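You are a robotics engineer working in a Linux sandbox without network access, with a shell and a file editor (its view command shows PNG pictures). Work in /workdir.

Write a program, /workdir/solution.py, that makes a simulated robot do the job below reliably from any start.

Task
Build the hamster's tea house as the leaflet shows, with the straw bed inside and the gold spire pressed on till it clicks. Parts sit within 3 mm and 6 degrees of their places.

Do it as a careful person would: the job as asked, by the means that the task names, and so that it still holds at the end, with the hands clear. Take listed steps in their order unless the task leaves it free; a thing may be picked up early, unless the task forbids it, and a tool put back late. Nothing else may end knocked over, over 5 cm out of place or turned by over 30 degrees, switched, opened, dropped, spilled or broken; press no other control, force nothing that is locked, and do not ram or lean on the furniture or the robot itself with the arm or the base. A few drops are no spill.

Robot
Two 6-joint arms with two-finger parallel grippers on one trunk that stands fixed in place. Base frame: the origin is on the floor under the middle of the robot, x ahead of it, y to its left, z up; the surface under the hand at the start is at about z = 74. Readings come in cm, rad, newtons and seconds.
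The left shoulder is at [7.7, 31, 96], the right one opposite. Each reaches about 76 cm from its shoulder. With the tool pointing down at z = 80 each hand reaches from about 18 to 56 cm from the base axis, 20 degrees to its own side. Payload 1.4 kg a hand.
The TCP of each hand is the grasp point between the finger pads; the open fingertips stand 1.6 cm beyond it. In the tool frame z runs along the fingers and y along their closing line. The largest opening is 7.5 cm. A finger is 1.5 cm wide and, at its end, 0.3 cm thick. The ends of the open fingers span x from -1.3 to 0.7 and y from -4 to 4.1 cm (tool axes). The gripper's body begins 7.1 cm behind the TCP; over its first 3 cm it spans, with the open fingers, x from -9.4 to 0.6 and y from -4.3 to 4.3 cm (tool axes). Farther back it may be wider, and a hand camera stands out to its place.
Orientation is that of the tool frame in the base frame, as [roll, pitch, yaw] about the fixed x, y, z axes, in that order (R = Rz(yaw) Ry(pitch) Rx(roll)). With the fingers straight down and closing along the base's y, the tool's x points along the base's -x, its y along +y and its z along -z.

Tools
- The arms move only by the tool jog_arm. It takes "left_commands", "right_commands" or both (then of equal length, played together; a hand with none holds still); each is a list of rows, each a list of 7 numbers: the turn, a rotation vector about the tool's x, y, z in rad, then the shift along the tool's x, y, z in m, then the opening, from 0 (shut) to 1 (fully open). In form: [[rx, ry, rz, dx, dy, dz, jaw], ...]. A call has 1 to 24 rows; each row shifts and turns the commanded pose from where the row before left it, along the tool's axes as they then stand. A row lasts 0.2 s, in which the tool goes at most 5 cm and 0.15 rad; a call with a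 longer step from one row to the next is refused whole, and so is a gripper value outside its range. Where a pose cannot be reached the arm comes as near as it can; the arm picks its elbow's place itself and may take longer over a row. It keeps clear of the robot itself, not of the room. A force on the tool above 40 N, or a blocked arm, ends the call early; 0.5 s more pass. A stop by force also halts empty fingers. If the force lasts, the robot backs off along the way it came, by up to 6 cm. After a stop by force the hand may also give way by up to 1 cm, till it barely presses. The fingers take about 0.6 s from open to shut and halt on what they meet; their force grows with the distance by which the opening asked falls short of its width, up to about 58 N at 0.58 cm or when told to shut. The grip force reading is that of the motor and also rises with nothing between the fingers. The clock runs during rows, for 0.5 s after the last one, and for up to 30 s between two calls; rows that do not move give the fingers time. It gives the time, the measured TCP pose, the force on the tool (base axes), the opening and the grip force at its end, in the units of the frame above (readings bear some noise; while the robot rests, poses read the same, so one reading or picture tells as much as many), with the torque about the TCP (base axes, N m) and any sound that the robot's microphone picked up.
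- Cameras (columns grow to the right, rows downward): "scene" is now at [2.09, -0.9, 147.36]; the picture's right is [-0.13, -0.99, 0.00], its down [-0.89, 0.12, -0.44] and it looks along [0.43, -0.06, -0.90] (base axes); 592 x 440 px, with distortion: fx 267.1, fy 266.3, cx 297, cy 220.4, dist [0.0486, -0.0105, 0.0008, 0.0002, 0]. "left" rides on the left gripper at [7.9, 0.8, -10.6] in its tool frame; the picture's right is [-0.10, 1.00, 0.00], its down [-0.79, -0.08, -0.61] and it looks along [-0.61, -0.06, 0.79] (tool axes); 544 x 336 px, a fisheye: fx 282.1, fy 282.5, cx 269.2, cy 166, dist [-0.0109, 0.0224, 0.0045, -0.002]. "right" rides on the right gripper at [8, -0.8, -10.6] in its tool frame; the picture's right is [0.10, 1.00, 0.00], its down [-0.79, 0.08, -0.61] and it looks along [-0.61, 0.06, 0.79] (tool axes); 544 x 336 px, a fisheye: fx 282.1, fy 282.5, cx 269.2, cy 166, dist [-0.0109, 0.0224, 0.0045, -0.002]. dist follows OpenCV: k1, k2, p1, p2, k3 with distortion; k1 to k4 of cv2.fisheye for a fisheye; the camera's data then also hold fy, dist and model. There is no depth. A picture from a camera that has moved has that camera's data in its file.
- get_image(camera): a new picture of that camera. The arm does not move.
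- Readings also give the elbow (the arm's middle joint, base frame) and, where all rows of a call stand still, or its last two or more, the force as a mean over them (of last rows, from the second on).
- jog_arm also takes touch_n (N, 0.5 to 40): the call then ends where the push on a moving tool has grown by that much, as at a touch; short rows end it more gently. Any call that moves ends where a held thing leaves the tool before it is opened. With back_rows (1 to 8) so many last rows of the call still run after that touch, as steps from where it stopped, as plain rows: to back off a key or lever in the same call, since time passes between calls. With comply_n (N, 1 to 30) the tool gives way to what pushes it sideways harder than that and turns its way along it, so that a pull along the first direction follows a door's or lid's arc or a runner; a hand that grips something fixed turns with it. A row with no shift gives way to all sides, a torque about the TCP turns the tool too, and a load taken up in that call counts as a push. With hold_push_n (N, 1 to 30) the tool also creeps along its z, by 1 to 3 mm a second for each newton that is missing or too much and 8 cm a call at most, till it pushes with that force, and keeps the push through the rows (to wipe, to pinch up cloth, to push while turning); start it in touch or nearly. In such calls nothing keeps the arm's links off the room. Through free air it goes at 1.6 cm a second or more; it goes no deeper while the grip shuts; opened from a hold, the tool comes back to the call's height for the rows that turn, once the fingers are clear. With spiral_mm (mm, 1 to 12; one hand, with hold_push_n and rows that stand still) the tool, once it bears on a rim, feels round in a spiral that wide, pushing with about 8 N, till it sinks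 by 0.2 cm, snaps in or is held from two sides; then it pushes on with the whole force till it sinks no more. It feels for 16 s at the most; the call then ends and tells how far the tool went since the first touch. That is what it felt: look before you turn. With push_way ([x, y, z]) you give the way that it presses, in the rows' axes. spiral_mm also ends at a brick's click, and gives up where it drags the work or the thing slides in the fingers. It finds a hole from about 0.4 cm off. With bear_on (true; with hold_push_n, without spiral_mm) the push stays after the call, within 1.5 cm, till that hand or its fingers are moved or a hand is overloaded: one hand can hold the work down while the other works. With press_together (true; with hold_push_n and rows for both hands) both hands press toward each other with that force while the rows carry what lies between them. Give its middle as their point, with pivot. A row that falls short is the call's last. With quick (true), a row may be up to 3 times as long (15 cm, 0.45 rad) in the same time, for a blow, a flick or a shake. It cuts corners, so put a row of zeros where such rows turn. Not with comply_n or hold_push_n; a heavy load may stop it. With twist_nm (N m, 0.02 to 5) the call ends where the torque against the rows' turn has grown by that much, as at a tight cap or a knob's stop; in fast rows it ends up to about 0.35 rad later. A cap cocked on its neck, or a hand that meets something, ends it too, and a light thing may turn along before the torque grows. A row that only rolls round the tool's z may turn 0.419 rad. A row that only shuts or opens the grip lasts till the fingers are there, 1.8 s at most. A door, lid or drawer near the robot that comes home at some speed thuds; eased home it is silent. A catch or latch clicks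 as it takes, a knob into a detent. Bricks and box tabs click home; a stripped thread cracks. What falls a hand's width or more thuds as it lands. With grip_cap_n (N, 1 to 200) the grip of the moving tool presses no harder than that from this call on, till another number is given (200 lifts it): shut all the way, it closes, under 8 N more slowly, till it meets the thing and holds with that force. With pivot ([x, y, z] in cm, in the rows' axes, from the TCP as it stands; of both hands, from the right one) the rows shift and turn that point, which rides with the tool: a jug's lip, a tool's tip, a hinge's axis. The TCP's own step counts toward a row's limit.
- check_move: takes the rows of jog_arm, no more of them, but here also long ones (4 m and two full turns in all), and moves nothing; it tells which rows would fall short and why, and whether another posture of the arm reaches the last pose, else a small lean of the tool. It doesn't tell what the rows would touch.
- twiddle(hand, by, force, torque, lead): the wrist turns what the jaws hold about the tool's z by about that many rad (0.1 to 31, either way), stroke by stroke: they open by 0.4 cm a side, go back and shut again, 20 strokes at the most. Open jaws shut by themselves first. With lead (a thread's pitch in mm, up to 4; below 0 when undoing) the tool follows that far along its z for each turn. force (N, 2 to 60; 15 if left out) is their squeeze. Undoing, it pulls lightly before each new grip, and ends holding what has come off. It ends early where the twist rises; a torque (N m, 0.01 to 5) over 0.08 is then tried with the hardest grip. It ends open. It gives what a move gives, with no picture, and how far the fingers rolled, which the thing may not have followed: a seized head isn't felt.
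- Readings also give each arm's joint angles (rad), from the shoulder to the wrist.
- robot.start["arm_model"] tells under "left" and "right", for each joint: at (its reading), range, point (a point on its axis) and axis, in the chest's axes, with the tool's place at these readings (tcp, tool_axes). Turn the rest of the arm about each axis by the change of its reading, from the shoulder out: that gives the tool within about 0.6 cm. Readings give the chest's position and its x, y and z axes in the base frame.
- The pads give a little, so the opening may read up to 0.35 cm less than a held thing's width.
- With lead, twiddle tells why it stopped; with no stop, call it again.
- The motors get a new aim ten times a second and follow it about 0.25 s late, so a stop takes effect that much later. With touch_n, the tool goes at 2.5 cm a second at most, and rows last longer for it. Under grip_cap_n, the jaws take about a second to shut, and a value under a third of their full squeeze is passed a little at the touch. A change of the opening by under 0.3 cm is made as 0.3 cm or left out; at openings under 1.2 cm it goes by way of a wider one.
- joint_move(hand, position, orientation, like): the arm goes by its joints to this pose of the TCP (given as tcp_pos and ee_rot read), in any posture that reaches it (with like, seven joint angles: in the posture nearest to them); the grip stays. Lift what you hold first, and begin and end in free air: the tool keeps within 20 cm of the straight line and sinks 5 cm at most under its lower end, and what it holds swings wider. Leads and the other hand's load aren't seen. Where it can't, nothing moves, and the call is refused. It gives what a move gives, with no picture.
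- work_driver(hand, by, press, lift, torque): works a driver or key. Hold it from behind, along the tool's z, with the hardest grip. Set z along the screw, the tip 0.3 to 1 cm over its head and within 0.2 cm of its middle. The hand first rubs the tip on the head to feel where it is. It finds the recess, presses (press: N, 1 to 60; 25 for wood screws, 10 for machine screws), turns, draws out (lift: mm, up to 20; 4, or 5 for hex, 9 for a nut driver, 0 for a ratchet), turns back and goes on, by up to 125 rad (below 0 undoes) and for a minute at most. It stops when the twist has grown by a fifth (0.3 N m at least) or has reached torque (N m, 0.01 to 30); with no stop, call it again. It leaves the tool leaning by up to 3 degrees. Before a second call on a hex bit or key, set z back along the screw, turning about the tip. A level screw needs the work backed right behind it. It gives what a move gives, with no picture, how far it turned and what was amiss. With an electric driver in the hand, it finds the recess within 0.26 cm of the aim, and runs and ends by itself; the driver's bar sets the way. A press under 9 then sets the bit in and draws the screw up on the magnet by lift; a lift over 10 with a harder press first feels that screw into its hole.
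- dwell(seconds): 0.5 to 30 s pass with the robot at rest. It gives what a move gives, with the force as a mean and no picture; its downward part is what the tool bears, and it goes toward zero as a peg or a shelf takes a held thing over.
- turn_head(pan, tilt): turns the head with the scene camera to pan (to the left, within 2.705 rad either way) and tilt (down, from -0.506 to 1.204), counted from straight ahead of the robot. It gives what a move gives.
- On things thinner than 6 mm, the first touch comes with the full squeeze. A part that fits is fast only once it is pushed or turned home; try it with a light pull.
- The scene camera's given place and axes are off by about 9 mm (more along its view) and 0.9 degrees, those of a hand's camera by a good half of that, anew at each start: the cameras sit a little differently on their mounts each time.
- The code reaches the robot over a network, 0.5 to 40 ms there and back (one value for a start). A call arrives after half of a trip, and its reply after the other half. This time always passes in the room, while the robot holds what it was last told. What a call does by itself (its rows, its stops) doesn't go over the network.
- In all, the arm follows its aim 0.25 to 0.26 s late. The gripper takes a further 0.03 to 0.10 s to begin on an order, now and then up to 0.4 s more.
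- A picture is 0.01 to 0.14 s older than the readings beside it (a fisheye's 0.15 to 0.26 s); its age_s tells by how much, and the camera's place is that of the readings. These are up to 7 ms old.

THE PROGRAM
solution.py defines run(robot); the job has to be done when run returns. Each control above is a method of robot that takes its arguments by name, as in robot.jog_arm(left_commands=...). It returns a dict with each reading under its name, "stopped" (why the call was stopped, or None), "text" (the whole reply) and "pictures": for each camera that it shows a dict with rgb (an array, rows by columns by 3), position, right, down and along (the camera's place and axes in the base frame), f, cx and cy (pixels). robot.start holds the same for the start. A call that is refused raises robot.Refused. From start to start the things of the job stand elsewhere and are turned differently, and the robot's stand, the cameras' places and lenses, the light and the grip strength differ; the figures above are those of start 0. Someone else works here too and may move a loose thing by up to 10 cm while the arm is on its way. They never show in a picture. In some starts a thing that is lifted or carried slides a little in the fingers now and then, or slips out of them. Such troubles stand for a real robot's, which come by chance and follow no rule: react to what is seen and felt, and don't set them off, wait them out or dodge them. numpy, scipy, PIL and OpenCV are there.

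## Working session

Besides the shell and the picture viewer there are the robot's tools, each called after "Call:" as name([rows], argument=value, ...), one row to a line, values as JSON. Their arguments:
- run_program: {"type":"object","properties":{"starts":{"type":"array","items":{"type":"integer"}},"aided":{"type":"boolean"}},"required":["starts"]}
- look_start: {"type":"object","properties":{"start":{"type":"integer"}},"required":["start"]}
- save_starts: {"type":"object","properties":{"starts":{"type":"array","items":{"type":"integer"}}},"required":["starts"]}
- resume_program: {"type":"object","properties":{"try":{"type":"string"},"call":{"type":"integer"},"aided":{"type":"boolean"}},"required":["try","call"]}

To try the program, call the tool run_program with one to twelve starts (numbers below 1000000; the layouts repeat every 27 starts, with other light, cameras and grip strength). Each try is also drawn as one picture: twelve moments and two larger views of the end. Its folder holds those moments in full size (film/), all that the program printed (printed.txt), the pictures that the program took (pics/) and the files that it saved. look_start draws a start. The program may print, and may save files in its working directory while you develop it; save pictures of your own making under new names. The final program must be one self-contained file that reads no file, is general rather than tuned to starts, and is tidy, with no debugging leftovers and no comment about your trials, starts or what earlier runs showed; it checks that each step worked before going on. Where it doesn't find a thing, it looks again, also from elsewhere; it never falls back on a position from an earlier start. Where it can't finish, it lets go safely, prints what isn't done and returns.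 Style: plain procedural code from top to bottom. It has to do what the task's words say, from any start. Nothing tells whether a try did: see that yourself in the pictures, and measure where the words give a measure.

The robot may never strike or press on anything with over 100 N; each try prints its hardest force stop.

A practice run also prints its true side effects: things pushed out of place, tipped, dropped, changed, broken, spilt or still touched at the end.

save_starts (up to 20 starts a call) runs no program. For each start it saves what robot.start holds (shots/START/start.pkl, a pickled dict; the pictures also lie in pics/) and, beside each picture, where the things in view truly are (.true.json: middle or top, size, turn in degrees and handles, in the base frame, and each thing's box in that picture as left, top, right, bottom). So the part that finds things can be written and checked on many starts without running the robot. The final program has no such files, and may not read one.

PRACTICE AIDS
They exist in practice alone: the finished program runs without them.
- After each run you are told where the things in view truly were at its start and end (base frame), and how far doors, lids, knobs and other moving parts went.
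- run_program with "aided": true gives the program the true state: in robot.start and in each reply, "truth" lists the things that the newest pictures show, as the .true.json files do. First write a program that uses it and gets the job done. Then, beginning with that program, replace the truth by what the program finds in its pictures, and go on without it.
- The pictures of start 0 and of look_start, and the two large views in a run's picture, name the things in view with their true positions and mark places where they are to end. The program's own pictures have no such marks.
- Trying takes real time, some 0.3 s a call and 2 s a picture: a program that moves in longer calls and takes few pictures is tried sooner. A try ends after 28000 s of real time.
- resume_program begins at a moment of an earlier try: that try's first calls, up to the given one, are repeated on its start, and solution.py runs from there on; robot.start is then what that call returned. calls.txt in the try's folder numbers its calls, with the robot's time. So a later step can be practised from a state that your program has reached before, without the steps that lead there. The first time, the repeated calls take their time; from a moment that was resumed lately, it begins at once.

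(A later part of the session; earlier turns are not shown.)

```bash
cd /workdir && cat src/p5_plan.py src/p6_see.py
```

```text
# ---------------------------------------------------------------- keeping clear

def balls(arm, q):
    """Middles and radii of balls that cover the arm and its camera; the last four cover the hand."""
    shoulder, elbow, pitch_joint, yaw_joint, t, wrist, R = links(q + bending(q, arm['fault']))
    middles = [*np.linspace(shoulder, elbow, 4), *np.linspace(elbow, pitch_joint, 5)[1:], yaw_joint,
               yaw_joint + 6.5 * wrist[:, 0], t + R @ (arm['eye']['t'] + [0.7, 0, -0.9]), t + R @ [3.5, 0, -12.3],
               *(t + np.array([[-4.4, 0, -12], [-4, 0, -6.5], [-1.5, 0, -3], [0, 0, 0]]) @ R.T)]
    radii = [4.5] * 8 + [4, 4, 2, 1.5, 4, 7, 5, 4]
    return np.array(middles) + arm['foot'] + arm['fault'][6:9], np.array(radii)


def hand_points(arm, q, opening):
    """Balls on the hand (of no size) and round the arm: middles, radii and the berth that each should be given."""
    finger = FINGER_SKIN + opening / 2 * Y
    points = np.vstack([finger, finger * [1, -1, 1], PALM_SKIN])
    R, t = tool_pose(arm, q)
    middles, radii = (values[4:-4] for values in balls(arm, q))
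    return (np.vstack([points @ R.T + t, middles]), np.r_[np.zeros(len(points)), radii],
            np.r_[np.clip(0.22 - 0.07 * points[:, 2], 0, 0.7), np.full(len(radii), 0.7)])


def clearance(points, radii, things):
    """How far each ball stays from the things, up to 3 cm."""
    gaps = np.full(len(points), 3.0)
    for thing in things:
        R, t = world(thing)
        model, local = thing['model'], (points - t) @ R
        near = np.maximum(model['lo'].min(0) - local, local - model['hi'].max(0)).max(1) < radii + gaps
        if near.any():
            gaps[near] = np.minimum(gaps[near], outside(model, local[near]) - radii[near])
    return gaps


def arms_apart(arm, q, other_q=None):
    (a, ra), (b, rb) = balls(arm, q), balls(other(arm), other(arm)['q'] if other_q is None else other_q)
    return (cdist(a, b) - ra[:, None] - rb).min()


def obstacles(*but):
    return [thing for thing in S['things'] + S['room'] if not any(thing is b for b in but)]


def platform(arm, q):
    """The robot's own body where the arm believes it to be, at these joint readings."""
    R, t = forward(q)
    return node(*chain(tool_pose(arm, q), undo((R, t + arm['foot']))), PLATFORM)


def room_at(arm, q, opening, things):
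    """The clearance of the hand, and of what it holds, from these things."""
    points, radii, berth = hand_points(arm, q, opening)
    radii = radii + berth
    if arm['held'] is not None:
        R, t = chain(tool_pose(arm, q), (arm['held']['R'], arm['held']['t']))
        load = arm['held']['kind']['skin'] @ R.T + t
        points, radii = np.vstack([points, load]), np.r_[radii, np.zeros(len(load))]
    return min(clearance(points, radii, things).min(), 2 + clearance(points, radii, [platform(arm, q)]).min() * 2)


def paced(path, speed):
    """Spreads rows over a path of joint readings, `speed` cm to a row and slower at both ends."""
    path = np.array(path)
    poses = [forward(q) for q in path]
    lengths = [max(np.linalg.norm(b[1] - a[1]), 30 * np.linalg.norm(rotv(b[0] @ a[0].T)), 1e-6) for a, b in zip(poses, poses[1:])]
    along = np.r_[0, np.cumsum(lengths)]
    marks = [along[-1]]
    while marks[-1] > 0:
        marks.append(marks[-1] - min(speed, 0.5 * len(marks), 0.7 + 0.6 * marks[-1]))
    return [np.array([np.interp(mark, along, column) for column in path.T]) for mark in marks[-2::-1]]


def straight(arm, start, end):
    """Joint readings along the straight line between two poses of the tool."""
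    turn = rotv(end[0] @ start[0].T)
    count = int(np.linalg.norm(end[1] - start[1])) + 2
    return [joints_for(arm, (rotm(turn * k) @ start[0], start[1] + (end[1] - start[1]) * k))[0] for k in np.linspace(0, 1, count)]


def glide(arm, goal, speed=1.5):
    if not follow(arm, paced(straight(arm, world(arm['tool']), goal), speed)):
        raise Trouble('the arm was stopped')


def raised(arm, pose, height):
    """Joint readings from a pose up to a height. Where the arm is too short for that, the tool leans outward."""
    path, lean = [], 0.0
    out = unit((pose[1] - arm['foot'] - arm['fault'][6:9]) * [1, 1, 0])
    for z in np.linspace(pose[1][2], max(height, pose[1][2]), int(max(height - pose[1][2], 0) / 1.5) + 2):
        while True:
            q, spare = joints_for(arm, (rotm(np.cross(out, Z) * lean) @ pose[0], np.r_[pose[1][:2], z]))
            if spare > 0.6 or lean > 0.7 or not path:
                break
            lean += 0.04
        path.append(np.clip(q, Q_LOW + 0.03, Q_HIGH - 0.03))
    return path


def route(arm, goal):
    """A path to the goal: up, across at the least height that clears everything well, and down. None if there is none."""
    start, things = world(arm['tool']), obstacles(arm['held'])
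    near = np.linalg.norm(goal[1][:2] - start[1][:2]) < 4 and degrees_between(goal[0][:, 0], start[0][:, 0]) < 20
    things += [] if near else [node(model=LOW_AIR)]
    best, lowest = (-9, None), min(start[1][2], goal[1][2])
    for height in np.arange(lowest, 38, 2.0):
        up, down = raised(arm, start, height), raised(arm, goal, height)[::-1]
        across = list(np.linspace(up[-1], down[0], int(np.abs(down[0] - up[-1]).max() / 0.05) + 2))
        room = 2.0
        for q in across[::-1]:
            room = min(room, room_at(arm, q, max(arm['gap'], 7.5 * arm['jaw']), things))
            if room <= best[0]:
                break
        if room > best[0]:
            best = room, up + across + down
        if room >= 2:
            break
    return best[1] if best[0] > 0.7 else None


LOW_AIR = shape([(box(-22, 22, -55, 50, -2, 3.5), ANY)])  # loose parts may lie anywhere in here


def parked(arm):
    return DOWN, arm['foot'] + arm['fault'][6:9] + [20, 15 * arm['side'], 3]


def crosses(arm, path):
    """Whether a path comes too near to the other arm."""
    return min(arms_apart(arm, q) for q in path) < min(4, arms_apart(arm, arm['q']) - 0.5)


def travel(arm, goal):
    """Takes the tool to a pose in free air; the other arm makes way if it has to."""
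    for _ in range(3):
        path = route(arm, goal)
        if path is not None and other(arm)['held'] is None and crosses(arm, path):
            park(other(arm))
        if path is None:
            raise Trouble('there is no free way for the %s hand' % arm['name'])
        if follow(arm, paced(path, 3.5)):
            if not arm['anchored']:
                anchor(arm)
            return
    raise Trouble('the %s arm was stopped on its way' % arm['name'])


def park(arm):
    if np.linalg.norm(arm['tool']['t'] - parked(arm)[1]) > 3:
        path = route(arm, parked(arm))
        if path is None or not follow(arm, paced(path, 3.5)):
            raise Trouble('the %s arm cannot withdraw' % arm['name'])


# ---------------------------------------------------------------- choosing grips and viewpoints

HOVER = 2.0  # how high a part is held over the mouth of its seat while the cameras look
FOLDED = 2.28  # with the elbow bent farther than this, the hand may meet its own arm


def strain(arm, poses, height):
    """How awkward it is for the arm to work at these poses of the tool and at a height over them."""
    q, spare = joints_for(arm, poses)
    spare = np.minimum(spare, joints_for(arm, lifted(poses, height))[1] + 0.35)
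    lean = np.degrees(np.arccos(np.clip(-poses[0][..., 2, 2], -1, 1)))
    cost = (np.maximum(lean - 15, 0) / 25) ** 2 + np.maximum(3 - spare, 0) ** 2 / 3 + np.maximum(poses[0][..., 2, 0], -0.2)
    cost += q ** 2 @ [0, 0, 0, 0, 0.1, 0.05] + 20 * np.maximum(q[..., 2] - FOLDED, 0)
    return np.where((spare > 0.9) & (lean < 78), cost, np.inf)


def finger_room(arm, pose, part, width, around):
    """How cramped it is for the hand to come straight down on a part and shut, and the opening that is best for that."""
    path = [joints_for(arm, lifted(pose, height))[0] for height in (0, 1.5, 3, 5)]
    best = np.inf, None
    for slack in (2.2, 1.2, 0.8):
        room, opening = 2.5, min(width + slack, 7.5)
        for q, gap in [(path[0], width + 0.4)] + [(q, opening) for q in path]:
            points, radii, berth = hand_points(arm, q, gap)
            room = min(room, (clearance(points, radii, around) / berth).min(), 3 * room_at(arm, q, gap, []) - 5)
            if room < 0.45 or clearance(points, radii, [part]).min() < 0.1:
                if gap < opening:
                    return best
                break
        else:
            best = min(best, (0.7 * (2.2 - slack) + 2.5 - room + 6 * max(1 - room, 0), opening))
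            if room > 2:
                break
    return best


def grip_options(part, seats):
    """Each way (cost, arm, number of the hold, seat) to hold the part such that an arm reaches it and one of the seats."""
    sort, options = part['kind'], []
    turns, points, _, dislikes = sort['holds']
    poses = chain(world(part), (turns, points))
    for arm in S['arms']:
        first = strain(arm, poses, 4) + dislikes
        for failed, R in part['failures']:
            first += 2 * (failed is arm) * ((poses[0] * R).sum((1, 2)) > 2.8)
        numbers = np.flatnonzero(first < np.inf)
        for seat in seats:
            poses_there = chain(seat, (turns[numbers], points[numbers]))
            costs = first[numbers] + strain(arm, poses_there, seat[2] + HOVER) + 0.8 * seat[3]
            if sort is SPIRE and seat[2]:
                costs[poses_there[0][:, 2, 2] > -0.76] = np.inf  # too oblique for pressing
            options += [(cost, arm, number, seat) for cost, number in zip(costs, numbers) if cost < np.inf]
    return sorted(options, key=lambda option: option[0])


def plan_grip(part, seats, worst=np.inf):
    """The best grip with room for the fingers at both ends: `hold` is the tool's pose in the part's frame."""
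    sort, best, around, known = part['kind'], None, obstacles(part, part.get('for')), {}
    for cost, arm, number, seat in grip_options(part, seats)[:1500]:
        if cost >= worst:
            break
        R, point, width, _ = (column[number] for column in sort['holds'])
        for bite in sort['bites']:
            hold, key = (R, point - (FINGER_END - bite) * R[:, 2]), (arm['name'], number, bite)
            if key not in known:
                known[key] = finger_room(arm, chain(world(part), hold), part, width, around)
            total = cost + known[key][0] + 1.5 * (1 - bite / sort['bites'][0])
            if total < worst:
                total += 0.6 * finger_room(arm, chain(seat, hold), node(*seat[:2], sort['model']), width, around)[0]
            if total < worst:
                worst = total
                best = dict(arm=arm, hold=hold, point=point, width=width, opening=known[key][1], seat=seat, cost=total)
    return best


def seats_at(sort, pose, depth, drop=0.0):
    """A seat is a pose to let the part go in, how deep it has gone in by then, and how far it has yet to slide down.
    These are all that look alike."""
    return [(pose[0] @ rz(2 * np.pi * k / sort['turns']), pose[1] + drop * Z, depth - drop, drop) for k in range(sort['turns'])]


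def on_mat(sort, R, spot):
    """The pose of a part that is turned so and touches the mat, with its middle over a spot."""
    t = spot - R @ sort['middle']
    return R, t - (sort['model']['points'] @ R[2] + t[2]).min() * Z


def stations(part):
    """Where a part can be set down to be gripped anew: the pose that it then has, and the seats that lead to it."""
    sort, found = part['kind'], []
    others = [thing for thing in S['things'] if thing is not part and thing is not part.get('for') and thing['parent'] is None]
    for R, t in sort['holders']:
        if clearance(sort['skin'] + t, 0 * sort['skin'][:, 0], others[2:]).min() > 0.3:
            found.append(((R, t), seats_at(sort, (R, t), 1.0)))
    if found and world(part)[0][2, 2] > 0.9:
        return found
    under, disc = ground(np.zeros(3), 42, others), lathe(*[(r, 0) for r in np.linspace(0.3, sort['radius'] + 0.7, 8)], n=32)
    spots = [np.array([x, y, 0.0]) for x in np.arange(-12, 13, 4) for y in np.arange(-36, 37, 4)]
    spots = [spot for spot in spots if np.abs(under(np.clip(spot + disc, -42, 42))).max() < 0.1]
    spots.sort(key=lambda spot: abs(abs(spot[1]) - 14) + 0.5 * abs(spot[0] + 6))
    for spot in spots[:8] + spots[8:32:4]:
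        for face, turns in sort['rests'][:2]:
            for yaw in np.arange(0, 2 * np.pi / turns - 0.01, np.pi / 4):
                pose = on_mat(sort, rz(yaw) @ face, spot)
                seats = seats_at(sort, pose, 0)
                for tilt in (-sort['rocks'], sort['rocks']) if face is UPRIGHT and sort['rocks'] else ():
                    seats += [(*on_mat(sort, seat[0] @ ry(tilt), spot), 0, 0) for seat in seats[:sort['turns']]]
                found.append((pose, seats))
    return found


def plan_move(part, seats, stops):
    """The first grip of the easiest way to one of the seats, with so many stops at most to grip the part anew."""
    best = plan_grip(part, seats) if stops == 0 else plan_move(part, seats, stops - 1)
    if stops == 0 or best is not None and (best['cost'] < 6 or stops > 1):
        return best
    ways = []
    for pose, leading in stations(part):
        there = dict(part, R=pose[0], t=pose[1], failures=[], **{'for': part.get('for', part)})
        first, second = grip_options(part, leading), grip_options(there, seats)
        if first and (second or stops > 1):
            ways.append((first[0][0] + (second[0][0] if second else 0), there, leading))
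    for least, there, leading in sorted(ways, key=lambda way: way[0])[:20]:
        worst = np.inf if best is None else best['cost'] - 3
        first = plan_grip(part, leading, worst) if least < worst else None
        second = first and plan_move(there, seats, stops - 1)
        if second and first['cost'] + second['cost'] < worst:
            best = dict(first, cost=first['cost'] + second['cost'] + 3)
            if stops > 1:
                break
    return best


def looking_at(arm, point, distance, heading, slope):
    """The tool's pose in which its camera sees a point, just clear of the fingertips, from this direction."""
    sight = unit(arm['eye']['R'] @ [0, -0.27, 1])
    R = rz(heading) @ ry(slope - np.arctan2(sight[2], -sight[0])) @ DOWN
    return R, point - R @ (arm['eye']['t'] + distance * sight)


def viewpoint(arm, points, things, distances, slopes, across=None, other_q=None):
    """A pose from which the hand's camera sees the points well, if need be from across another line of sight."""
    middle, here, options = points.mean(0), world(arm['tool']), []
    for heading in np.radians(np.arange(-135, 136, 15)):
        for slope in np.radians(slopes):
            for distance in distances:
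                pose = looking_at(arm, middle, distance, heading, slope)
                q, spare = joints_for(arm, pose)
                if spare > 1.5 and q[2] < FOLDED and (other_q is None or min(arms_apart(arm, q, o) for o in other_q) > 6):
                    cost = 0.02 * distance + 0.05 * q[5] ** 2 + 0.003 * np.linalg.norm(pose[1] - here[1])
                    cost += 0.3 * abs(slope - np.radians(slopes[0]))
                    cost += 0 if across is None else np.cos(heading - np.arctan2(across[1], across[0])) ** 2
                    options.append((cost, pose, q))
    best, least = None, np.inf
    for cost, pose, q in sorted(options, key=lambda option: option[0]):
        if cost >= least:
            break
        eye = pose[1] + pose[0] @ arm['eye']['t']
        distance = np.linalg.norm(points - eye, axis=1)
        cost += 1.5 * np.mean(cast(things, eye, (points - eye) / distance[:, None])[0] < distance - 0.5)
        if cost < least and room_at(arm, q, 7.5, obstacles() + [node(model=LOW_AIR)]) > 2.2:
            path = [] if other_q is None else route(arm, pose)
            if other_q is None or path is not None and not crosses(arm, path):
                best, least = pose, cost
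    return best


# ---------------------------------------------------------------- looking

MAT_COLOUR = np.array([82, 105, 85.0])


def make_view(picture, camera, parent):
    """A picture on a camera's node, scaled so that the lit mat has its usual colour."""
    rgb = picture['rgb'].astype(np.float32)
    soft = cv2.GaussianBlur(rgb, (0, 0), 1.5)[::2, ::2].reshape(-1, 3)
    warm, blue = np.log((soft[:, [0, 2]] + 8) / (soft[:, [1]] + 8)).T
    mat = soft[(warm < -0.1) & (np.abs(blue + 0.2) < 0.25) & (soft[:, 1] > 28)]
    if len(mat) > 600:
        S['gain'][camera] = MAT_COLOUR / np.median(mat[mat[:, 1] >= np.median(mat[:, 1])], axis=0)
    rgb *= S['gain'].get(camera, 1)
    lens = {key: picture.get(key) for key in ('f', 'fy', 'cx', 'cy', 'dist', 'model')}
    return dict(node(parent=parent), lens=lens, rgb=rgb, maps=colour_maps(rgb))


def take_view(camera, parent):
    return make_view(S['robot'].get_image(camera=camera)['pictures'][camera], camera, parent)


def sights():
    """All that can be seen or can hide something."""
    return S['things'] + S['room'][:1] + [piece for arm in S['arms'] for piece in arm['fingers'] + arm['body']]


def landmarks():
    return [thing for thing in S['things'] if thing['fixed']]


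def share_met(lines, things, wanted):
    """The share of these things' outlines that lay on edges of the pictures."""
    if lines is None:
        return 0.0
    numbers = [k for k, thing in enumerate(things) if any(thing is w for w in wanted)]
    mine = np.isin(lines['number'], numbers) & lines['clear']
    return lines['met'][mine].sum() / (mine.sum() + 3)


def calibrate(arm, views):
    """Finds how the camera sits on its hand, from the fingers' outlines."""
    pieces = arm['fingers'] + arm['body']
    loosen(arm['eye'], leeway(0.45, 0.6), arm['eye']['t'])
    lines = fit([(view, pieces, arm['fingers']) for view in views], [arm['eye']], 24)
    log('mount', arm['name'], share_met(lines, pieces, pieces), arm['eye']['prior'][3] @ arm['eye']['step'])  #D
    snap(views, lines, 'mount')  #D


def fit_widening(mover, views, wanted, spread, pivot, reach, spacing, widths=(1, 1.6, 2.5, 4)):
    """Moves a thing, or a camera's carrier, till the wanted things fit the pictures, searching wider while they fit poorly."""
    things, start, best = sights(), (mover['R'], mover['t']), (-1, None)
    for wider in widths:
        mover['R'], mover['t'] = start
        loosen(mover, wider * spread, pivot)
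        share = share_met(fit([(view, things, wanted) for view in views], [mover], min(int(wider * reach), 70), spacing), things, wanted)
        log('    widen', len(wanted), wider, reach, share, mover['step'])  #D
        if share > best[0] + 0.07:
            best = share, dict(mover)
        if share > 0.6:
            break
    mover.update(best[1])
    return best[0]


def find_board(picture):
    """The board's pose in the robot's frame, from a picture of the scene camera, whose node is put in place too."""
    camera = S['scene']
    camera['R'], camera['t'] = read = camera_pose(picture)
    view = make_view(picture, 'scene', camera)
    flat = np.stack(np.meshgrid(np.arange(0, 100, 0.5), np.arange(-90, 90, 0.5), [MAT_HEIGHT]), -1)[:, :, 0]
    most = 0
    for yaw in np.radians(np.arange(-20, 21, 2)):
        pixels = project(view, flat @ rz(yaw).T)
        green = lookup(view['maps'][GREEN], pixels) * inside(view, pixels)
        green = cv2.GaussianBlur(cv2.blur(green, (int(4 * MAT[0]), int(4 * MAT[1]))), (0, 0), 2)
        if green.max() > most:
            most, board = green.max(), (rz(yaw), rz(yaw) @ flat.reshape(-1, 3)[green.argmax()])
    if most < 0.2:
        return None
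    camera['R'], camera['t'] = chain(undo(board), read)
    share = fit_widening(camera, [view], landmarks(), leeway(1.2, 1.2), np.zeros(3), 8, 5)
    log('board', most, share, show(board))  #D
    R, t = chain(read, undo(world(camera)))
    sight = t - read[1]
    return (rz(rotv(R)[2]), t + sight * (MAT_HEIGHT - t[2]) / sight[2]) if share > 0.35 else None


def scene_view():
    view = take_view('scene', S['scene'])
    fit([(view, sights(), landmarks())], [loosen(S['scene'], leeway(0.1, 0.1), np.zeros(3))], 4)
    return view


def find_leaflet(view):
    """The space to keep out of behind the mat: the leaflet's if that shows, else all where it might stand."""
    leaflet = node(t=(19.5, 0, TABLE_TOP), model=LEAFLET)
    things = sights() + [leaflet]
    lines = fit([(view, things, [leaflet])], [loosen(leaflet, leeway((3, 5, 0.01), (0.1, 0.1, 8)), leaflet['t'])], 40, 3)
    log('leaflet', share_met(lines, things, [leaflet]), show(world(leaflet)))  #D
    if share_met(lines, things, [leaflet]) > 0.35:
        return node(*world(leaflet), leaflet_space(22.5))
    return node(t=(15.5, 0, TABLE_TOP), model=leaflet_space(36))


def hand_view(arm):
    """A picture from a hand at rest, with the hand fitted to the landmarks."""
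    view = take_view(arm['name'], arm['eye'])
    spread = np.linalg.cholesky(uncertainty(arm)[2])
    blur = view['lens']['f'] * (np.linalg.norm(spread[:3]) / 25 + np.linalg.norm(spread[3:]))
    view['share'] = fit_widening(arm['tool'], [view], landmarks(), spread, arm['tool']['t'], np.clip(1.5 * blur, 8, 50), 5)
    return view


def look(arms, part=None, spread=None, pivot=None, reach=12):
    """Finds where these hands truly are, and fits a part within its spread. Gives the views and how well the part fits."""
    rest(arms[0], 3)
    views, things, share = [hand_view(arm) for arm in arms], sights(), 0.0
    free, wanted = [arm['tool'] for arm in arms], [mark for mark in landmarks() if mark is not part]
    if part is not None:
        fit_widening(part, views, [part], spread, pivot, reach, 3, (1, 2.5))
        free, wanted = free + [part], wanted + [part]
    lines = fit([(view, things, wanted) for view in views], free, 4, 3.5)
    snap(views, lines)  #D
    if part is not None:
        share = share_met(lines, things, [part])
    log('look', [(a['name'], round(v['share'], 2), difference(world(a['tool']), tool_pose(a, a['q'])) * [1, 1, 1, 57, 57, 57]) for a, v in zip(arms, views)])  #D
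    if part is not None: log('  part', part['kind']['name'], share, part['prior'][3] @ part['step'] * [1, 1, 1, 57, 57, 57], show(world(part)))  #D
    for arm, view in zip(arms, views):
        if view['share'] > 0.3:
            learn(arm)
    return views, share


# ---------------------------------------------------------------- finding loose parts

def middle_of(part):
    R, t = world(part)
    return t + R @ part['kind']['middle']


def ground(centre, radius, things):
    """A function that gives the height of the surface under points near the centre."""
    steps = np.arange(-radius, radius + 0.2, 0.2)
    eye = np.r_[centre[:2], 600]
    rays = np.stack(np.meshgrid(steps, steps, [-600], indexing='ij'), -1).reshape(-1, 3)
    rays /= np.linalg.norm(rays, axis=1)[:, None]
    heights = np.maximum(600 + cast(things, eye, rays)[0] * rays[:, 2], TABLE_TOP).reshape(len(steps), -1)
    return lambda points: heights[tuple(np.clip(np.round((points[:, :2] - centre[:2] + radius) / 0.2), 0, len(steps) - 1).astype(int).T)]


def stray_colour(view, sort, things):
    """A map of the pixels in the part's own colour that no known thing accounts for."""
    own = view['maps'][sort['colour']]
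    pixels = np.stack(np.meshgrid(np.arange(0, own.shape[1], 2), np.arange(0, own.shape[0], 2)), -1)
    colour = cast(things, world(view)[1], rays_of(view, pixels.reshape(-1, 2)))[1].reshape(pixels.shape[:2])
    known = cv2.dilate(np.isin(colour, (sort['colour'], HAND)).astype(np.uint8), np.ones((3, 3), np.uint8))
    return own * (1 - cv2.resize(known, own.shape[::-1], interpolation=cv2.INTER_NEAREST))


def likely_places(view, sort, stray, count):
    """Places on the table where the stray colour gathers in a patch of the part's size."""
    flat = np.stack(np.meshgrid(np.arange(-21, 24, 0.25), np.arange(-56, 52, 0.25), [0.5 * sort['middle'][2]]), -1)[:, :, 0]
    pixels = project(view, flat)
    plan = lookup(stray, pixels) * inside(view, pixels, 0)
    size = sort['radius'] / 0.25
    patch = cv2.GaussianBlur(plan, (0, 0), 0.4 * size) - 0.7 * cv2.GaussianBlur(plan, (0, 0), size)
    places = []
    while len(places) < count and patch.max() > 0.04:
        places.append(flat.reshape(-1, 3)[patch.argmax()])
        patch[np.linalg.norm(flat - places[-1], axis=2) < 1.2 * sort['radius']] = 0
    return places


def patch_of(view, sort, stray, place, things):
    """A grid of pixels round a place, with their rays, their colours and how far known things let them see."""
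    eye = world(view)[1]
    half = 1.5 * sort['radius'] * view['lens']['f'] / np.linalg.norm(place - eye)
    pixels = project(view, place) + np.stack(np.meshgrid(*[np.linspace(-half, half, 30)] * 2), -1)
    rays, seen = rays_of(view, pixels.reshape(-1, 2)), inside(view, pixels, 0).ravel()
    return dict(eye=eye, rays=rays[seen], far=cast(things, eye, rays[seen])[0], stray=lookup(stray, pixels).ravel()[seen],
                maps=np.array([lookup(one, pixels).ravel()[seen] for one in view['maps']]))


def overlap(patch, part):
    """How well the part's colours cover those of a patch (0 to 1), and the shift that would centre them."""
    far, colour, _, _ = cast([part], patch['eye'], patch['rays'])
    shown = far < patch['far'] + 0.3
    tinted = np.flatnonzero(shown & (colour != ANY))
    own = shown & (colour == part['kind']['colour'])
    if not own.any() or patch['stray'].sum() < 1:
        return 0.0, np.zeros(3)
    rays = np.array([patch['stray'] @ patch['rays'], patch['rays'][own].sum(0)])
    ends = rays * (middle_of(part) - patch['eye'])[2] / rays[:, 2:]
    return patch['maps'][colour[tinted], tinted].sum() / (len(tinted) + patch['stray'][~own].sum()), ends[0] - ends[1]


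def lay(part, R, middle, under, downhill):
    """Lays a part, turned so, on the surface under its middle; over a step it leans till it lies lowest."""
    sort, lowest = part['kind'], np.inf
    for lean in np.arange(0, 0.75 if downhill.any() else 0.01, 0.07):
        leaned = rotm(np.cross(Z, downhill) * lean) @ R
        points = (sort['sole'] - sort['middle']) @ leaned.T + middle
        rise = (under(points) - points[:, 2]).max()
        if rise < lowest - 0.03:
            lowest, part['R'], part['t'] = rise, leaned, middle - leaned @ sort['middle'] + rise * Z


def resting_spread(part, shift, turn):
    """A part that lies level can only slide and swivel; one that leans over a step is less sure."""
    up = Z @ world(part)[0]
    level = min(abs(degrees_between(up, Z) - degrees_between(Z @ face, Z)) for face, _ in part['kind']['rests']) < 2.5
    return leeway((shift, shift, 0.04 if level else 0.2), (0.7, 0.7, turn) if level else (4, 4, turn))


def guesses(patch, part, place, things):
    """Ways for the part to rest near a place, the best match first."""
    sort, found = part['kind'], []
    under = ground(place, 2 * sort['radius'] + 1, things)
    ring = lathe((0.8 * sort['radius'], 0))
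    slope = under(place + ring) @ ring
    downhill = -unit(slope) * (np.linalg.norm(slope) > sort['radius'])
    for face, turns in sort['rests']:
        for yaw in np.arange(0, 2 * np.pi / turns - 0.01, np.pi / 12):
            middle = place
            for _ in range(3):
                lay(part, rz(yaw) @ face, middle, under, downhill)
                match, shift = overlap(patch, part)
                found.append((match, part['R'], part['t']))
                middle = middle + shift * min(1, 0.5 * sort['radius'] / (np.linalg.norm(shift) + 1e-6))
            found[-3:] = [max(found[-3:], key=lambda guess: guess[0])]
    return sorted(found, key=lambda guess: -guess[0])


def find_in(view, part):
    """Looks for a part all over a picture and leaves it at the best match. Tells how good that is (0 to 1)."""
    sort, things = part['kind'], [thing for thing in sights() if thing is not part]
    solid = [thing for thing in S['things'] if thing is not part and thing['parent'] is None]
    stray, before = stray_colour(view, sort, things), dict(part)
    best = 0.0, part['R'], part['t']
    for place in likely_places(view, sort, stray, 3):
        patch = patch_of(view, sort, stray, place, things)
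        for first, part['R'], part['t'] in [(overlap(patch, before)[0], *world(before))] + guesses(patch, part, place, solid)[:4]:
            if first > 0.2 and first > 0.6 * best[0]:
                loosen(part, resting_spread(part, 0.5, 8), middle_of(part))
                reach = int(np.clip(view['lens']['f'] / np.linalg.norm(place - patch['eye']), 6, 16))
                lines = fit([(view, things + [part], [part])], [part], reach, 2.5)
                merit = (overlap(patch, part)[0] + share_met(lines, things + [part], [part])) / 2
                log('    guess', sort['name'], place, first, merit, show(world(part)))  #D
                if merit > best[0]:
                    best = merit, part['R'], part['t']
    merit, part['R'], part['t'] = best
    if sort is STOREY:  # its ends look alike: the top is where it was before, or else where toppling off the mat takes it
        outward = unit(part['t'] - np.clip(part['t'], (4 - MAT[0], 4 - MAT[1], -9), (MAT[0] - 4, MAT[1] - 4, 9)))
        if part['R'][:, 2] @ (before['R'][:, 2] + 0.5 * outward) < 0:
            part['R'], part['t'] = chain(world(part), (DOWN, 2 * sort['middle']))
    log('find', sort['name'], merit, show(world(part)))  #D
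    return merit
```

```bash
cd /workdir && cat src/p7_pick.py src/p8_place.py
```

```text
# ---------------------------------------------------------------- picking up

def spot(view, part, least=0.4):
    """Takes a part's place from a picture, if it shows there."""
    before = part['R'], part['t']
    if find_in(view, part) > least:
        part['fixed'], part['lost'] = False, False
        return True
    part['R'], part['t'] = before
    return False


def glance(part, point):
    """Looks for a part with the camera of a hand that can see this point of the table."""
    for arm in sorted(S['arms'], key=lambda arm: -arm['side'] * point[1]):
        pose = viewpoint(arm, point + lathe((2, 0.5), n=6), obstacles(part), (24, 28, 33), (75, 60, 45))
        if pose is not None and route(arm, pose) is not None:
            travel(arm, pose)
            set_jaws(arm, 7.5)
            return spot(look([arm])[0][0], part, 0.45)
    return False


def locate(part):
    """Finds a part anew: the head's camera gives a hint, and the hands' cameras search the table from there."""
    for arm in S['arms']:
        park(arm)
    hint = middle_of(part)
    if spot(scene_view(), part, 0.15) and glance(part, middle_of(part)):
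        return
    points = [np.array([x, y, 0.0]) for x in (-12, 11) for y in (-42, -26, -9, 9, 26, 42)]
    for point in [hint * [1, 1, 0]] + sorted(points, key=lambda point: np.linalg.norm(point - hint)):
        if glance(part, point):
            return
    part['lost'] = True
    raise Trouble('the %s is nowhere to be seen' % part['kind']['name'])


def hidden(view, part):
    """Whether other things keep most of a part from a camera."""
    return len(outline(view, sights(), [part])['point']) < 0.25 * len(outline(view, [part], [part])['point'])


def recheck(arm, part, thorough):
    """Looks at a part from the hand over it, and all round it if it is not quite there. Tells whether its place is known."""
    if part['fixed']:
        views, share = look([arm], part, leeway((0.08, 0.15, 0.03), (1, 3, 2)), part['t'] + 0.5 * Z)
        return share > 0.3 or spot(views[0], part)
    views, share = look([arm], part, resting_spread(part, 0.3, 4), middle_of(part))
    if share > 0.5 and not thorough or hidden(views[0], part):
        return not thorough
    return spot(views[0], part) or share > 0.35


def nearest_turn(part, hold, pose):
    """Renames the part's like sides so that the hold comes nearest to a pose of the tool. Gives the hold's pose."""
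    turns = part['kind']['turns']
    part['R'] = max((part['R'] @ rz(2 * np.pi * k / turns) for k in range(turns)), key=lambda R: np.trace(R @ hold[0] @ pose[0].T))
    return chain(world(part), hold)


def approach(part, seats):
    """Brings a hand close over the part and looks, till the part lies as the grip was planned for."""
    for attempt in range(6):
        if part['lost']:
            locate(part)
        plan = plan_move(part, seats, 2)
        if plan is None:
            part['lost'] = not part['fixed']
            raise Trouble('there is no way to grip the ' + part['kind']['name'])
        arm, planned = plan['arm'], chain(world(part), plan['hold'])
        log('plan', arm['name'], plan['cost'], 'open', plan['opening'], 'lean', degrees_between(planned[0][:, 2], -Z), show(planned), 'to', show(plan['seat']), plan['seat'][2:])  #D
        part['failures'].append((arm, planned[0]))
        travel(arm, lifted(planned, 4))
        set_jaws(arm, plan['opening'])
        for close in (False, True):
            part['lost'] = not recheck(arm, part, attempt == 0 and not close)
            pose = nearest_turn(part, plan['hold'], planned)
            moved = difference(pose, planned, FINGER_END * Z)
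            if part['lost'] or np.linalg.norm(moved[:3]) > 0.7 or np.linalg.norm(moved[3:]) > 0.15:
                break
            if close:
                return plan
            glide(arm, lifted(pose, 1.8), 1.0)
        if attempt == 0 or not part['lost']:
            part['failures'].pop()
    raise Trouble('the %s does not lie still' % part['kind']['name'])


def grasp(part, plan):
    """Goes down on the part and shuts the fingers, which square it up between them."""
    arm, goal = plan['arm'], chain(world(part), plan['hold'])
    trim(arm, lifted(goal, 1.5), FINGER_END * Z, (0.15, 0.5, 2, 2))
    glide(arm, lifted(goal, 0.4), 0.7)
    trim(arm, goal, FINGER_END * Z, (0.1, 0.1, 1.5, 1.5))
    log('grasp miss', difference(goal, world(arm['tool']), FINGER_END * Z))  #D
    arm['width'] = plan['width']
    set_jaws(arm, 0, grip_cap_n=20 if part['kind'] is BED else 35)
    log('gap', arm['gap'], 'force', S['reply'][arm['name'] + '_grip_force'])  #D
    if not holding(arm):
        raise Trouble('the fingers have missed the ' + part['kind']['name'])
    part['from'] = (*world(part), part['fixed'])
    attach(part, arm['tool'])
    point = part['R'] @ plan['point'] + part['t']
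    part['R'] = rotm(np.cross(part['R'] @ plan['hold'][0][:, 1], Y)) @ part['R']
    part['t'] = point * [1, 0, 1] - part['R'] @ plan['point']
    arm['held'], arm['bound'], part['fixed'] = part, plan['seat'], False


def pick(part, seats):
    """Takes a part up. Gives the arm, which is bound for one of the seats or for a place on the way."""
    plan = approach(part, seats)
    grasp(part, plan)
    glide(plan['arm'], lifted(world(plan['arm']['tool']), 3.5), 0.5)
    return plan['arm']


# ---------------------------------------------------------------- putting in place

SHOULDER = np.eye(6)[1]
STIFFNESS = np.array([80, 80, 80, 10, 10, 10]) * 100.0  # N cm per rad


def over(arm, seat, height=0.0):
    """The tool's pose that has the held part at this height over the seat."""
    return chain(lifted(seat, height), undo((arm['held']['R'], arm['held']['t'])))


def lead_point(arm):
    """The point of the held part that meets the seat first, in the tool's frame."""
    return arm['held']['R'] @ arm['held']['kind']['entry'] + arm['held']['t']


def height_over(arm, seat):
    return -difference(over(arm, seat), world(arm['tool']), lead_point(arm))[2]


def seat_for(arm, seats):
    """The seat that is easiest to reach with the part as it is held, or None."""
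    part = arm['held']
    costs = [strain(arm, over(arm, seat), seat[2] + HOVER) + 0.8 * seat[3] for seat in seats]
    for k in np.argsort(costs)[:40]:
        there = node(*seats[k][:2], part['model'])
        if costs[k] < np.inf and finger_room(arm, over(arm, seats[k]), there, arm['width'], obstacles(part))[0] < np.inf:
            return seats[k]
    return None


def watch(arm, seat):
    """Brings the other hand to where its camera sees the held part go into the seat, across the holder's own view."""
    part, watcher = arm['held'], other(arm)
    sort = part['kind']
    poses = [over(arm, seat, height) for height in (0, seat[2] + HOVER)]
    entry = seat[1] + sort['entry'] + seat[2] * Z
    points = entry + np.array([[x, y, z] for x in SIGNS for y in SIGNS for z in (0.3, 1.5)]) * [sort['span'], sort['span'], 1]
    pose = viewpoint(watcher, points, obstacles(part) + arm['fingers'] + arm['body'], (24, 28, 33, 39), (35, 25, 45, 55, 15),
                     entry - world(arm['eye'])[1], [joints_for(arm, pose)[0] for pose in poses])
    log('watch', pose and show(pose))  #D
    if pose is None:
        return [arm]
    travel(watcher, pose)
    if watcher['gap'] < 6:
        set_jaws(watcher, 7.5)
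    return [arm, watcher]


def look_at_load(arms, scale):
    """Finds how the part sits between the pads, where it may have slid or swivelled."""
    part = arms[0]['held']
    spread = leeway((0.2, 0.04, 0.2), (0.8, 4, 3 if part['kind'] is TOP_ROOF else 0.8))
    return look(arms, part, scale * spread, Z, 4 + 8 * scale)[0]


def line_up(arms, seat, height, coarse):
    """Brings the held part to a height over its seat's mouth, as the cameras see it.
    Fine work ends on the arc by which the shoulder will lower it."""
    arm = arms[0]
    slack = np.array([0.09 if coarse else 0.06, 0.2, 1.0, np.clip(4 / arm['held']['kind']['span'], 0.6, 2)])
    for turn in range(6):
        q, point = joints_for(arm, over(arm, seat, seat[2] - 0.05))[0], lead_point(arm)
        rate = difference(tool_pose(arm, q + 1e-3 * SHOULDER), tool_pose(arm, q), point)[2] * 1e3
        goal = over(arm, seat, seat[2] + height) if coarse else tool_pose(arm, q + height / rate * SHOULDER)
        log('line up', coarse, turn, difference(goal, world(arm['tool']), point) * [1, 1, 1, 57, 57, 57])  #D
        if turn and not joint_step(arm, goal, point, 1.5 * slack).any():
            return
        if turn == 0 and height_over(arm, seat) > seat[2] + height + 1:
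            glide(arm, lifted(goal, 0.3), 0.8)
        trim(arm, goal, point, slack * [1, 1, 1.3, 1] if turn else slack * [1.6, 1, 0.7, 1])
        look_at_load(arms, 0.4)


def lower(arm, seat):
    """Lets the held part down, by small taps till it has entered the seat and then with a light push.
    Gives the height at which it has come to rest."""
    point, stick = lead_point(arm), arm['stick'].copy()
    stalled, least = 0, np.inf
    while stalled < 6:
        height = height_over(arm, seat)
        stalled, least = stalled + 1 if height > least - 0.03 else 0, min(least, height)
        log('  lower', height, difference(over(arm, seat), world(arm['tool']), point) * [1, 1, 1, 57, 57, 57], 'F', S['reply'][arm['name'] + '_contact_force'])  #D
        if height < 0.03:
            break
        if height > seat[2] - 0.25:
            tap(arm, joint_step(arm, over(arm, seat, height - 0.14), point, (0.04, 0.05, 2, 2)))
        else:
            goal = over(arm, seat, max(height - (0.35 if height > seat[2] - 0.8 or height < 1 else 0.8), -0.15))
            nudge(arm, joint_step(arm, goal, point, (0.15, 0.1, 1.5, 1.5)), 2.0)
    arm['stick'] = stick
    return height


def clicked():
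    return 'snap' in S['heard'] or 'click' in S['heard']


def press(arm, seat):
    """Pushes the held part straight down, harder and harder. Tells whether it has clicked."""
    for force in range(5, 36, 3):
        if clicked():
            break
        give = -force * joint_slopes(arm, lead_point(arm))[2] / STIFFNESS
        command(arm, [arm['motor'] + give + np.clip(give, -FRICTION, FRICTION)] * 2)
        log('  press', force, height_over(arm, seat), difference(over(arm, seat), world(arm['tool']), lead_point(arm)) * [1, 1, 1, 57, 57, 57], 'F', S['reply'][arm['name'] + '_contact_force'], clicked())  #D
    rest(arm)
    return clicked()


def insert(arms, seat):
    """Lines the held part up and lowers it. Where it catches on the rim, it is lifted and tried a little to the side."""
    arm, S['heard'], mouth = arms[0], '', seat[2]
    pins = arm['held']['kind']['pins'] * (mouth > 1)
    for aside in [np.zeros(3)] * 2 + list(lathe((0.1, 0), n=6)[[0, 3, 1, 4, 2, 5]]):
        aimed = (seat[0], seat[1] + aside, mouth, seat[3])
        if pins:
            line_up(arms, aimed, pins + 0.4, True)
        line_up(arms, aimed, 0.5, False)
        lower(arm, aimed)
        look_at_load(arms, 0.4)
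        height = height_over(arm, seat)
        log('lowered', height, difference(seat, world(arm['held'])) * [1, 1, 1, 57, 57, 57])  #D
        if press(arm, seat) if arm['held']['kind'] is SPIRE and height < seat[2] - 0.12 else height < max(0.18, 0.1 * seat[2]):
            return
        mouth = np.clip(height, seat[2], seat[2] + 0.3)
        glide(arm, lifted(world(arm['tool']), max(mouth + pins + 1 - height, 0.5)), 0.5)
        look_at_load(arms, 1)
    raise Trouble('the %s does not go in' % arm['held']['kind']['name'])


def let_go(arm):
    """Opens the fingers and takes the hand straight up."""
    part, arm['held'] = arm['held'], None
    rest(arm)
    if part is not None:
        attach(part, None)
    set_jaws(arm, max(arm['gap'], arm['width']) + 1.2)
    glide(arm, lifted(world(arm['tool']), 4), 0.8)


def set_down(arm, seat):
    """Puts the held part on the mat."""
    part = arm['held']
    look_at_load([arm], 1)
    glide(arm, over(arm, seat, 0.8), 0.8)
    trim(arm, over(arm, seat, 0.5), lead_point(arm), (0.3, 0.2, 1.5, 3))
    lower(arm, seat)
    let_go(arm)
    if not recheck(arm, part, True):
        raise Trouble('the %s has rolled away' % part['kind']['name'])


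def sits(arms, part, home):
    """Whether the cameras see a part in its place."""
    part['R'], part['t'] = home
    share = look(arms, part, leeway(0.1, 1.2), home[1])[1]
    miss = difference(home, world(part))
    log('placed', share, miss * [1, 1, 1, 57, 57, 57])  #D
    part['fixed'] = share > 0.2
    return share > 0.2 and np.linalg.norm(miss[:3]) < 0.28 and np.degrees(np.linalg.norm(miss[3:])) < 4


def place(arm, seat, base):
    """Takes the held part to a seat, which is on the board or on a base, and sees that it stays there."""
    part = arm['held']
    travel(arm, over(arm, seat, seat[2] + HOVER))
    if not seat[2]:
        return set_down(arm, seat)
    arms = watch(arm, seat)
    views = look_at_load(arms, 1)
    if base is not None:
        on_base = chain(undo(world(base)), seat)
        fit_widening(base, views, [base], leeway((0.1, 0.1, 0.05), (0.5, 0.5, 1)), base['t'], 6, 3, (1,))
        seat = (*chain(world(base), on_base), *seat[2:])
    insert(arms, seat)
    let_go(arm)
    if not sits(arms, part, lifted(seat, -seat[3])):
        glide(arm, lifted(world(arm['tool']), 3), 1.5)
        if not sits(arms, part, lifted(seat, -seat[3])):
            raise Trouble('the %s has not stayed in its place' % part['kind']['name'])
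```

```bash
cd /workdir && cat src/p9_job.py src/dev.py x2.py last.py build.py
```

```text
# ---------------------------------------------------------------- the job

def new_part(sort, at=None):
    """A part in its holder, or one that has yet to be found."""
    part = dict(node(t=(0, 0, -50) if at is None else at, model=sort['model']), kind=sort, fixed=at is not None, lost=at is None, failures=[])
    S['things'].append(part)
    return part


def set_board(board):
    """Takes the board's pose in the robot's frame into each arm's faults."""
    R, t = undo(board)
    for arm in S['arms']:
        arm['fault'][0], arm['fault'][6:9] = rotv(R)[2], R @ arm['foot'] + t - arm['foot']
    take_readings(S['reply'])


def set_up(robot):
    S.update(robot=robot, reply=robot.start, heard='', gain={}, scene=node(), room=[node(model=TABLE), node(model=ROOM_WALL)],
             arms=[new_arm(robot.start, 'left', 1), new_arm(robot.start, 'right', -1)],
             things=[dict(node(model=model), fixed=True) for model in (board_model(), floor_model())])
    S['parts'] = dict(
        bed=[new_part(BED)], posts=[new_part(POST, at) for at in POST_HOLDERS],
        paper=[new_part(LONG_WALL, PAPER_HOLDER)], doorway=[new_part(LONG_WALL, DOOR_HOLDER)],
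        windows=[new_part(SHORT_WALL, at) for at in WINDOW_HOLDERS], railings=[new_part(RAIL, at) for at in RAIL_HOLDERS],
        wide_roof=[new_part(WIDE_ROOF)], storey=[new_part(STOREY)], top_roof=[new_part(TOP_ROOF)], spire=[new_part(SPIRE)])
    set_board((np.eye(3), np.array([45, 0, MAT_HEIGHT])))


def survey():
    """Finds the board, tells the hands where they are, and notes where the loose parts lie."""
    first = [make_view(S['robot'].start['pictures'][arm['name']], arm['name'], arm['eye']) for arm in S['arms']]
    for arm in S['arms']:
        anchor(arm)
        set_jaws(arm, 7.5)
        if not follow(arm, paced(straight(arm, world(arm['tool']), parked(arm)), 3.5)):
            raise Trouble('the %s arm was stopped' % arm['name'])
    for pan, tilt in ((0, 1.05), (0.3, 0.9), (-0.3, 0.9), (0, 0.7)):
        S['robot'].turn_head(pan=pan, tilt=tilt)
        S['robot'].dwell(seconds=0.5)
        board = find_board(S['robot'].get_image(camera='scene')['pictures']['scene'])
        if board is not None:
            break
    else:
        raise Trouble('the mat with the kit is not to be seen')
    set_board(board)
    view = scene_view()
    S['room'].append(find_leaflet(view))
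    for name in ('wide_roof', 'top_roof', 'storey', 'bed', 'spire'):
        spot(view, S['parts'][name][0])
    snap([view], outline(view, sights(), S['things'], 3), 'scene')  #D
    for arm, start_view in zip(S['arms'], first):
        travel(arm, viewpoint(arm, np.array([[0, 4 * arm['side'], DECK]]), [], (32, 35), (70, 60, 50)))
        rest(arm, 3)
        calibrate(arm, [start_view, take_view(arm['name'], arm['eye'])])
        if look([arm])[0][0]['share'] < 0.3:
            raise Trouble('the %s hand does not recognise the board' % arm['name'])
        park(arm)


def steps():
    """The leaflet's steps: a part, what it goes on (the board if nothing is named), its turn and place on that, and how deep."""
    parts = S['parts']
    todo = [(parts['bed'][0], None, 0, (MIDDLE, 0, DECK), 0.3)]
    todo += [(post, None, 0, at, 1.0) for post, at in zip(parts['posts'], POST_HOLES)]
    todo += [(wall, None, np.pi / 2, (MIDDLE, y, DECK), 7.2) for wall, y in zip(parts['windows'], (-SIDE, SIDE))]
    todo += [(parts['doorway'][0], None, 0, (FRONT, 0, DECK), 7.2), (parts['paper'][0], None, 0, (BACK, 0, DECK), 7.2)]
    todo += [(rail, None, 0, (VERANDA, y, 0.2), 1.0) for rail, y in zip(parts['railings'], (5, -5))]
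    return todo + [(parts['wide_roof'][0], None, 0, (MIDDLE, 0, DECK + 6.55), 1.0),
                   (parts['storey'][0], parts['wide_roof'][0], 0, (0, 0, 1.2), 1.7),
                   (parts['top_roof'][0], parts['storey'][0], 0, (0, 0, 2.8), 0.8),
                   (parts['spire'][0], parts['top_roof'][0], 0, (0, 0, 4.2), 0.9)]


def resting_places(part):
    return [seat for _, seats in stations(part) for seat in seats]


def recover(part):
    """After a step has gone wrong: draws the hands up, and gives up a part that is no longer between the fingers."""
    for arm in S['arms']:
        if not arm['anchored']:
            anchor(arm)
        if arm['held'] is not None and holding(arm):
            glide(arm, lifted(world(arm['tool']), 2), 0.8)
        elif arm['held'] is not None or arm['jaw'] == 0:
            fell = arm['held'] is not None
            let_go(arm)
            if fell:
                near = np.linalg.norm((part['t'] - part['from'][1])[:2]) < 1
                part['R'], part['t'], part['fixed'] = part['from'] if near else (*on_mat(part['kind'], part['R'], part['t'] * [1, 1, 0]), False)
                part['lost'] = not near


def bring(part, seats, base=None):
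    """Brings a part to one of the seats, by way of others where it has to be gripped anew."""
    setbacks = 0
    for _ in range(14):
        try:
            arm = next((arm for arm in S['arms'] if arm['held'] is part), None)
            if arm is None:
                arm = pick(part, seats)
            else:
                look_at_load([arm], 1)
                arm['bound'] = (setbacks % 3 and seat_for(arm, seats)) or seat_for(arm, resting_places(part)) or arm['bound']
            arrived = any(arm['bound'] is seat for seat in seats)
            place(arm, arm['bound'], base if arrived else None)
            part['failures'] = []
            if arrived:
                return
        except Trouble as trouble:
            log('TROUBLE', trouble)  #D
            setbacks += 1
            if setbacks > 7:
                raise
            recover(part)
    raise Trouble('the %s cannot be brought to its place' % part['kind']['name'])


def clear_the_way(part):
    """Moves a loose part to a free place now, if the house will stand in the way of gripping it."""
    if part['lost'] or part['kind'] is SPIRE:
        locate(part)
    S['room'].append(node(model=HOUSE))
    hemmed_in = plan_grip(part, seats_at(part['kind'], world(part), 0)[:1], 16) is None
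    S['room'].pop()
    log('hemmed in', part['kind']['name'], hemmed_in)  #D
    if hemmed_in and resting_places(part):
        bring(part, resting_places(part))


def install(part, base, yaw, at, depth):
    """A wall can be let go before it is quite down, as it slides the rest of the way in its grooves."""
    pose = chain(world(base or node()), (rz(yaw), np.array(at, float)))
    drops = (0, 0.6, 1.2, 2, 3, 4.5) if depth > 5 else (0,)
    bring(part, [seat for drop in drops for seat in seats_at(part['kind'], pose, depth, drop)], base)


def run(robot):
    cv2.setNumThreads(1)
    set_up(robot)
    survey()
    for name in ('spire', 'storey', 'top_roof'):
        clear_the_way(S['parts'][name][0])
    for step in steps():
        install(*step)
# ---- development aids (never in the final file)
import time, pickle, io, base64, os, traceback
np.set_printoptions(precision=2, suppress=True, linewidth=200)
DEV = dict(n=0, rec=[], t=0, t0=time.time(), cpu0=time.process_time(), out=None, snaps=True, dir='.')
def log(*a):
    if DEV['out'] is None: DEV['out'] = open(os.path.join(DEV['dir'], 'log.txt'), 'w')
    DEV['out'].write('[%d] ' % DEV['n'] + ' '.join('%.2f' % x if isinstance(x, (float, np.floating)) else str(x) for x in a) + '\n'); DEV['out'].flush()
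def _names():
    out = {}
    for k, v in globals().items():
        if k.isupper() and k not in ('S', 'DEV'):
                out[k] = v
                if 'model' in v: out[k + '.model'] = v['model']
            elif isinstance(v, list) and v and isinstance(v[0], dict):
                for i, w in enumerate(v): out['%s.%d' % (k, i)] = w
    return out
def dumps(x):
    ids = {id(v): k for k, v in _names().items()}
    class P(pickle.Pickler):
        def persistent_id(s, o): return ids.get(id(o))
    b = io.BytesIO(); P(b).dump(x); return b.getvalue()
def loads(b):
    names = _names()
    class U(pickle.Unpickler):
        def persistent_load(s, k): return names[k]
    return U(io.BytesIO(b)).load()
def slim(r):
    r = {k: v for k, v in r.items() if k not in ('arm_model',)}
    r['pictures'] = {c: {k: v for k, v in p.items() if k != 'rgb'} for c, p in (r.get('pictures') or {}).items()}
    return r
def checkpoint(label):
    log('=====', label, 'robot t', DEV['t'], 'real', time.time() - DEV['t0'], 'cpu', time.process_time() - DEV['cpu0'])
    if DEV['snaps']:
        st = {k: v for k, v in S.items() if k not in ('robot', 'views')}; st['reply'] = slim(st['reply'])
        open(os.path.join(DEV['dir'], 'ck_%04d.pkl' % DEV['n']), 'wb').write(dumps(st))
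        flush()
def flush():
    if DEV.get('looks'): pickle.dump(DEV['looks'], open(os.path.join(DEV['dir'], 'looks.pkl'), 'wb'))
    if DEV['rec']: pickle.dump(DEV['rec'], open(os.path.join(DEV['dir'], 'rec.pkl'), 'wb'))
class Recorder:
    def __init__(s, robot):
        s.r = robot; s.start = robot.start; s.Refused = robot.Refused
        DEV['rec'].append((DEV['n'], 'start', {}, slim(robot.start)))
    def __getattr__(s, name):
        def call(**k):
            DEV['n'] += 1
            if time.time() - DEV['t0'] > DEV.get('limit', 3300): raise TimeoutError('dev limit')
            try: r = getattr(s.r, name)(**k)
            except s.Refused as e:
                DEV['rec'].append((DEV['n'], name, k, str(e))); log('REFUSED', name, e); raise
            DEV['rec'].append((DEV['n'], name, k, slim(r))); DEV['t'] = r.get('t', DEV['t'])
            if r.get('truth'): DEV['truth'] = r['truth']
            return r
        return call
def overlay(view, lines, job=0, sc=2):
    im = cv2.resize(np.clip(view['rgb'], 0, 255).astype('u1')[..., ::-1], None, fx=sc, fy=sc, interpolation=cv2.INTER_CUBIC)
    if lines is not None:
        for i in np.flatnonzero(lines['job'] == job) if 'job' in lines else range(len(lines['pixel'])):
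            p = (lines['pixel'][i] + .5) * sc - .5
            c = (255, 255, 0) if 'met' not in lines else (0, 255, 0) if lines['met'][i] else (255, 0, 255) if lines['clear'][i] else (255, 100, 0)
            cv2.circle(im, (int(round(p[0] * 16)), int(round(p[1] * 16))), 14, c, -1, cv2.LINE_AA, 4)
    return im[::-1, ::-1].copy() if view['lens']['model'] == 'fisheye' else im
def snap(views, lines, label=''):
    if DEV['snaps']:
        DEV.setdefault('looks', []).append((DEV['n'], [world(v) for v in views], [(t['kind']['name'] if 'kind' in t else '', *world(t), t['parent'] is not None) for t in sights()], dict(S['gain'])))
        for j, v in enumerate(views):
            cv2.imwrite(os.path.join(DEV['dir'], 'o_%04d_%s%d.jpg' % (DEV['n'], label, j)), overlay(v, lines, j), [1, 80])
def show(pose):
    return 't %s r %s' % (pose[1].round(2), np.degrees(rotv(pose[0])).round(1))
def run(robot):
    robot = Recorder(robot); cv2.setNumThreads(1); done = []
    try:
        if DEV.get('resume'):
            S.update(loads(base64.b64decode(DEV['resume']))); S['robot'] = robot
        else:
            set_up(robot); survey(); S['next'] = 0; checkpoint('surveyed')
            for name in ('spire', 'storey', 'top_roof'): clear_the_way(S['parts'][name][0])
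        for k, step in list(enumerate(steps()))[S['next']:LAST]:
            S['next'] = k
            if k in SKIP: continue
            checkpoint('step %d %s' % (k, step[0]['kind']['name']))
            install(*step); done.append(k)
        S['next'] = LAST
        for arm in S['arms']: park(arm)
        view = scene_view(); snap([view], outline(view, sights(), S['things'], 3), 'end')
    except Exception: log(traceback.format_exc()); print(traceback.format_exc()[-400:])
    checkpoint('end'); flush(); print('done', done)
LAST = 15; SKIP = (); DEV['limit'] = 4500
"""build.py [final] | [resume RUN CALL] [extra files]: makes solution.py from src/"""
import glob,sys,re,base64
def source(final=False,extra=()):
    out=[]
    for f in sorted(glob.glob('/workdir/src/p*.py')):
        s=open(f).read()
        if final: s=''.join(l for l in s.splitlines(True) if not l.rstrip().endswith('#D'))
        out.append(s.rstrip('\n')+'\n\n\n')
        if not final and 'p1_' in f: out.append(open('/workdir/src/dev.py').read()+'\n\n')
    for f in extra: out.append(open(f).read()+'\n\n')
    return ''.join(out).rstrip('\n')+'\n'
if __name__=='__main__':
    a=sys.argv[1:]
    if a[:1]==['final']: s=source(True)
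    elif a[:1]==['resume']:
        ck=glob.glob('runs/%s*/ck_%04d.pkl'%(a[1],int(a[2])))[0]
        s=source(False,a[3:])+"\nDEV['resume'] = %r; DEV['n'] = %d\n"%(base64.b64encode(open(ck,'rb').read()),int(a[2]))
    else: s=source(False,a)
    open('solution.py','w').write(s); compile(s,'solution.py','exec'); print(len(s.splitlines()),'lines')
```

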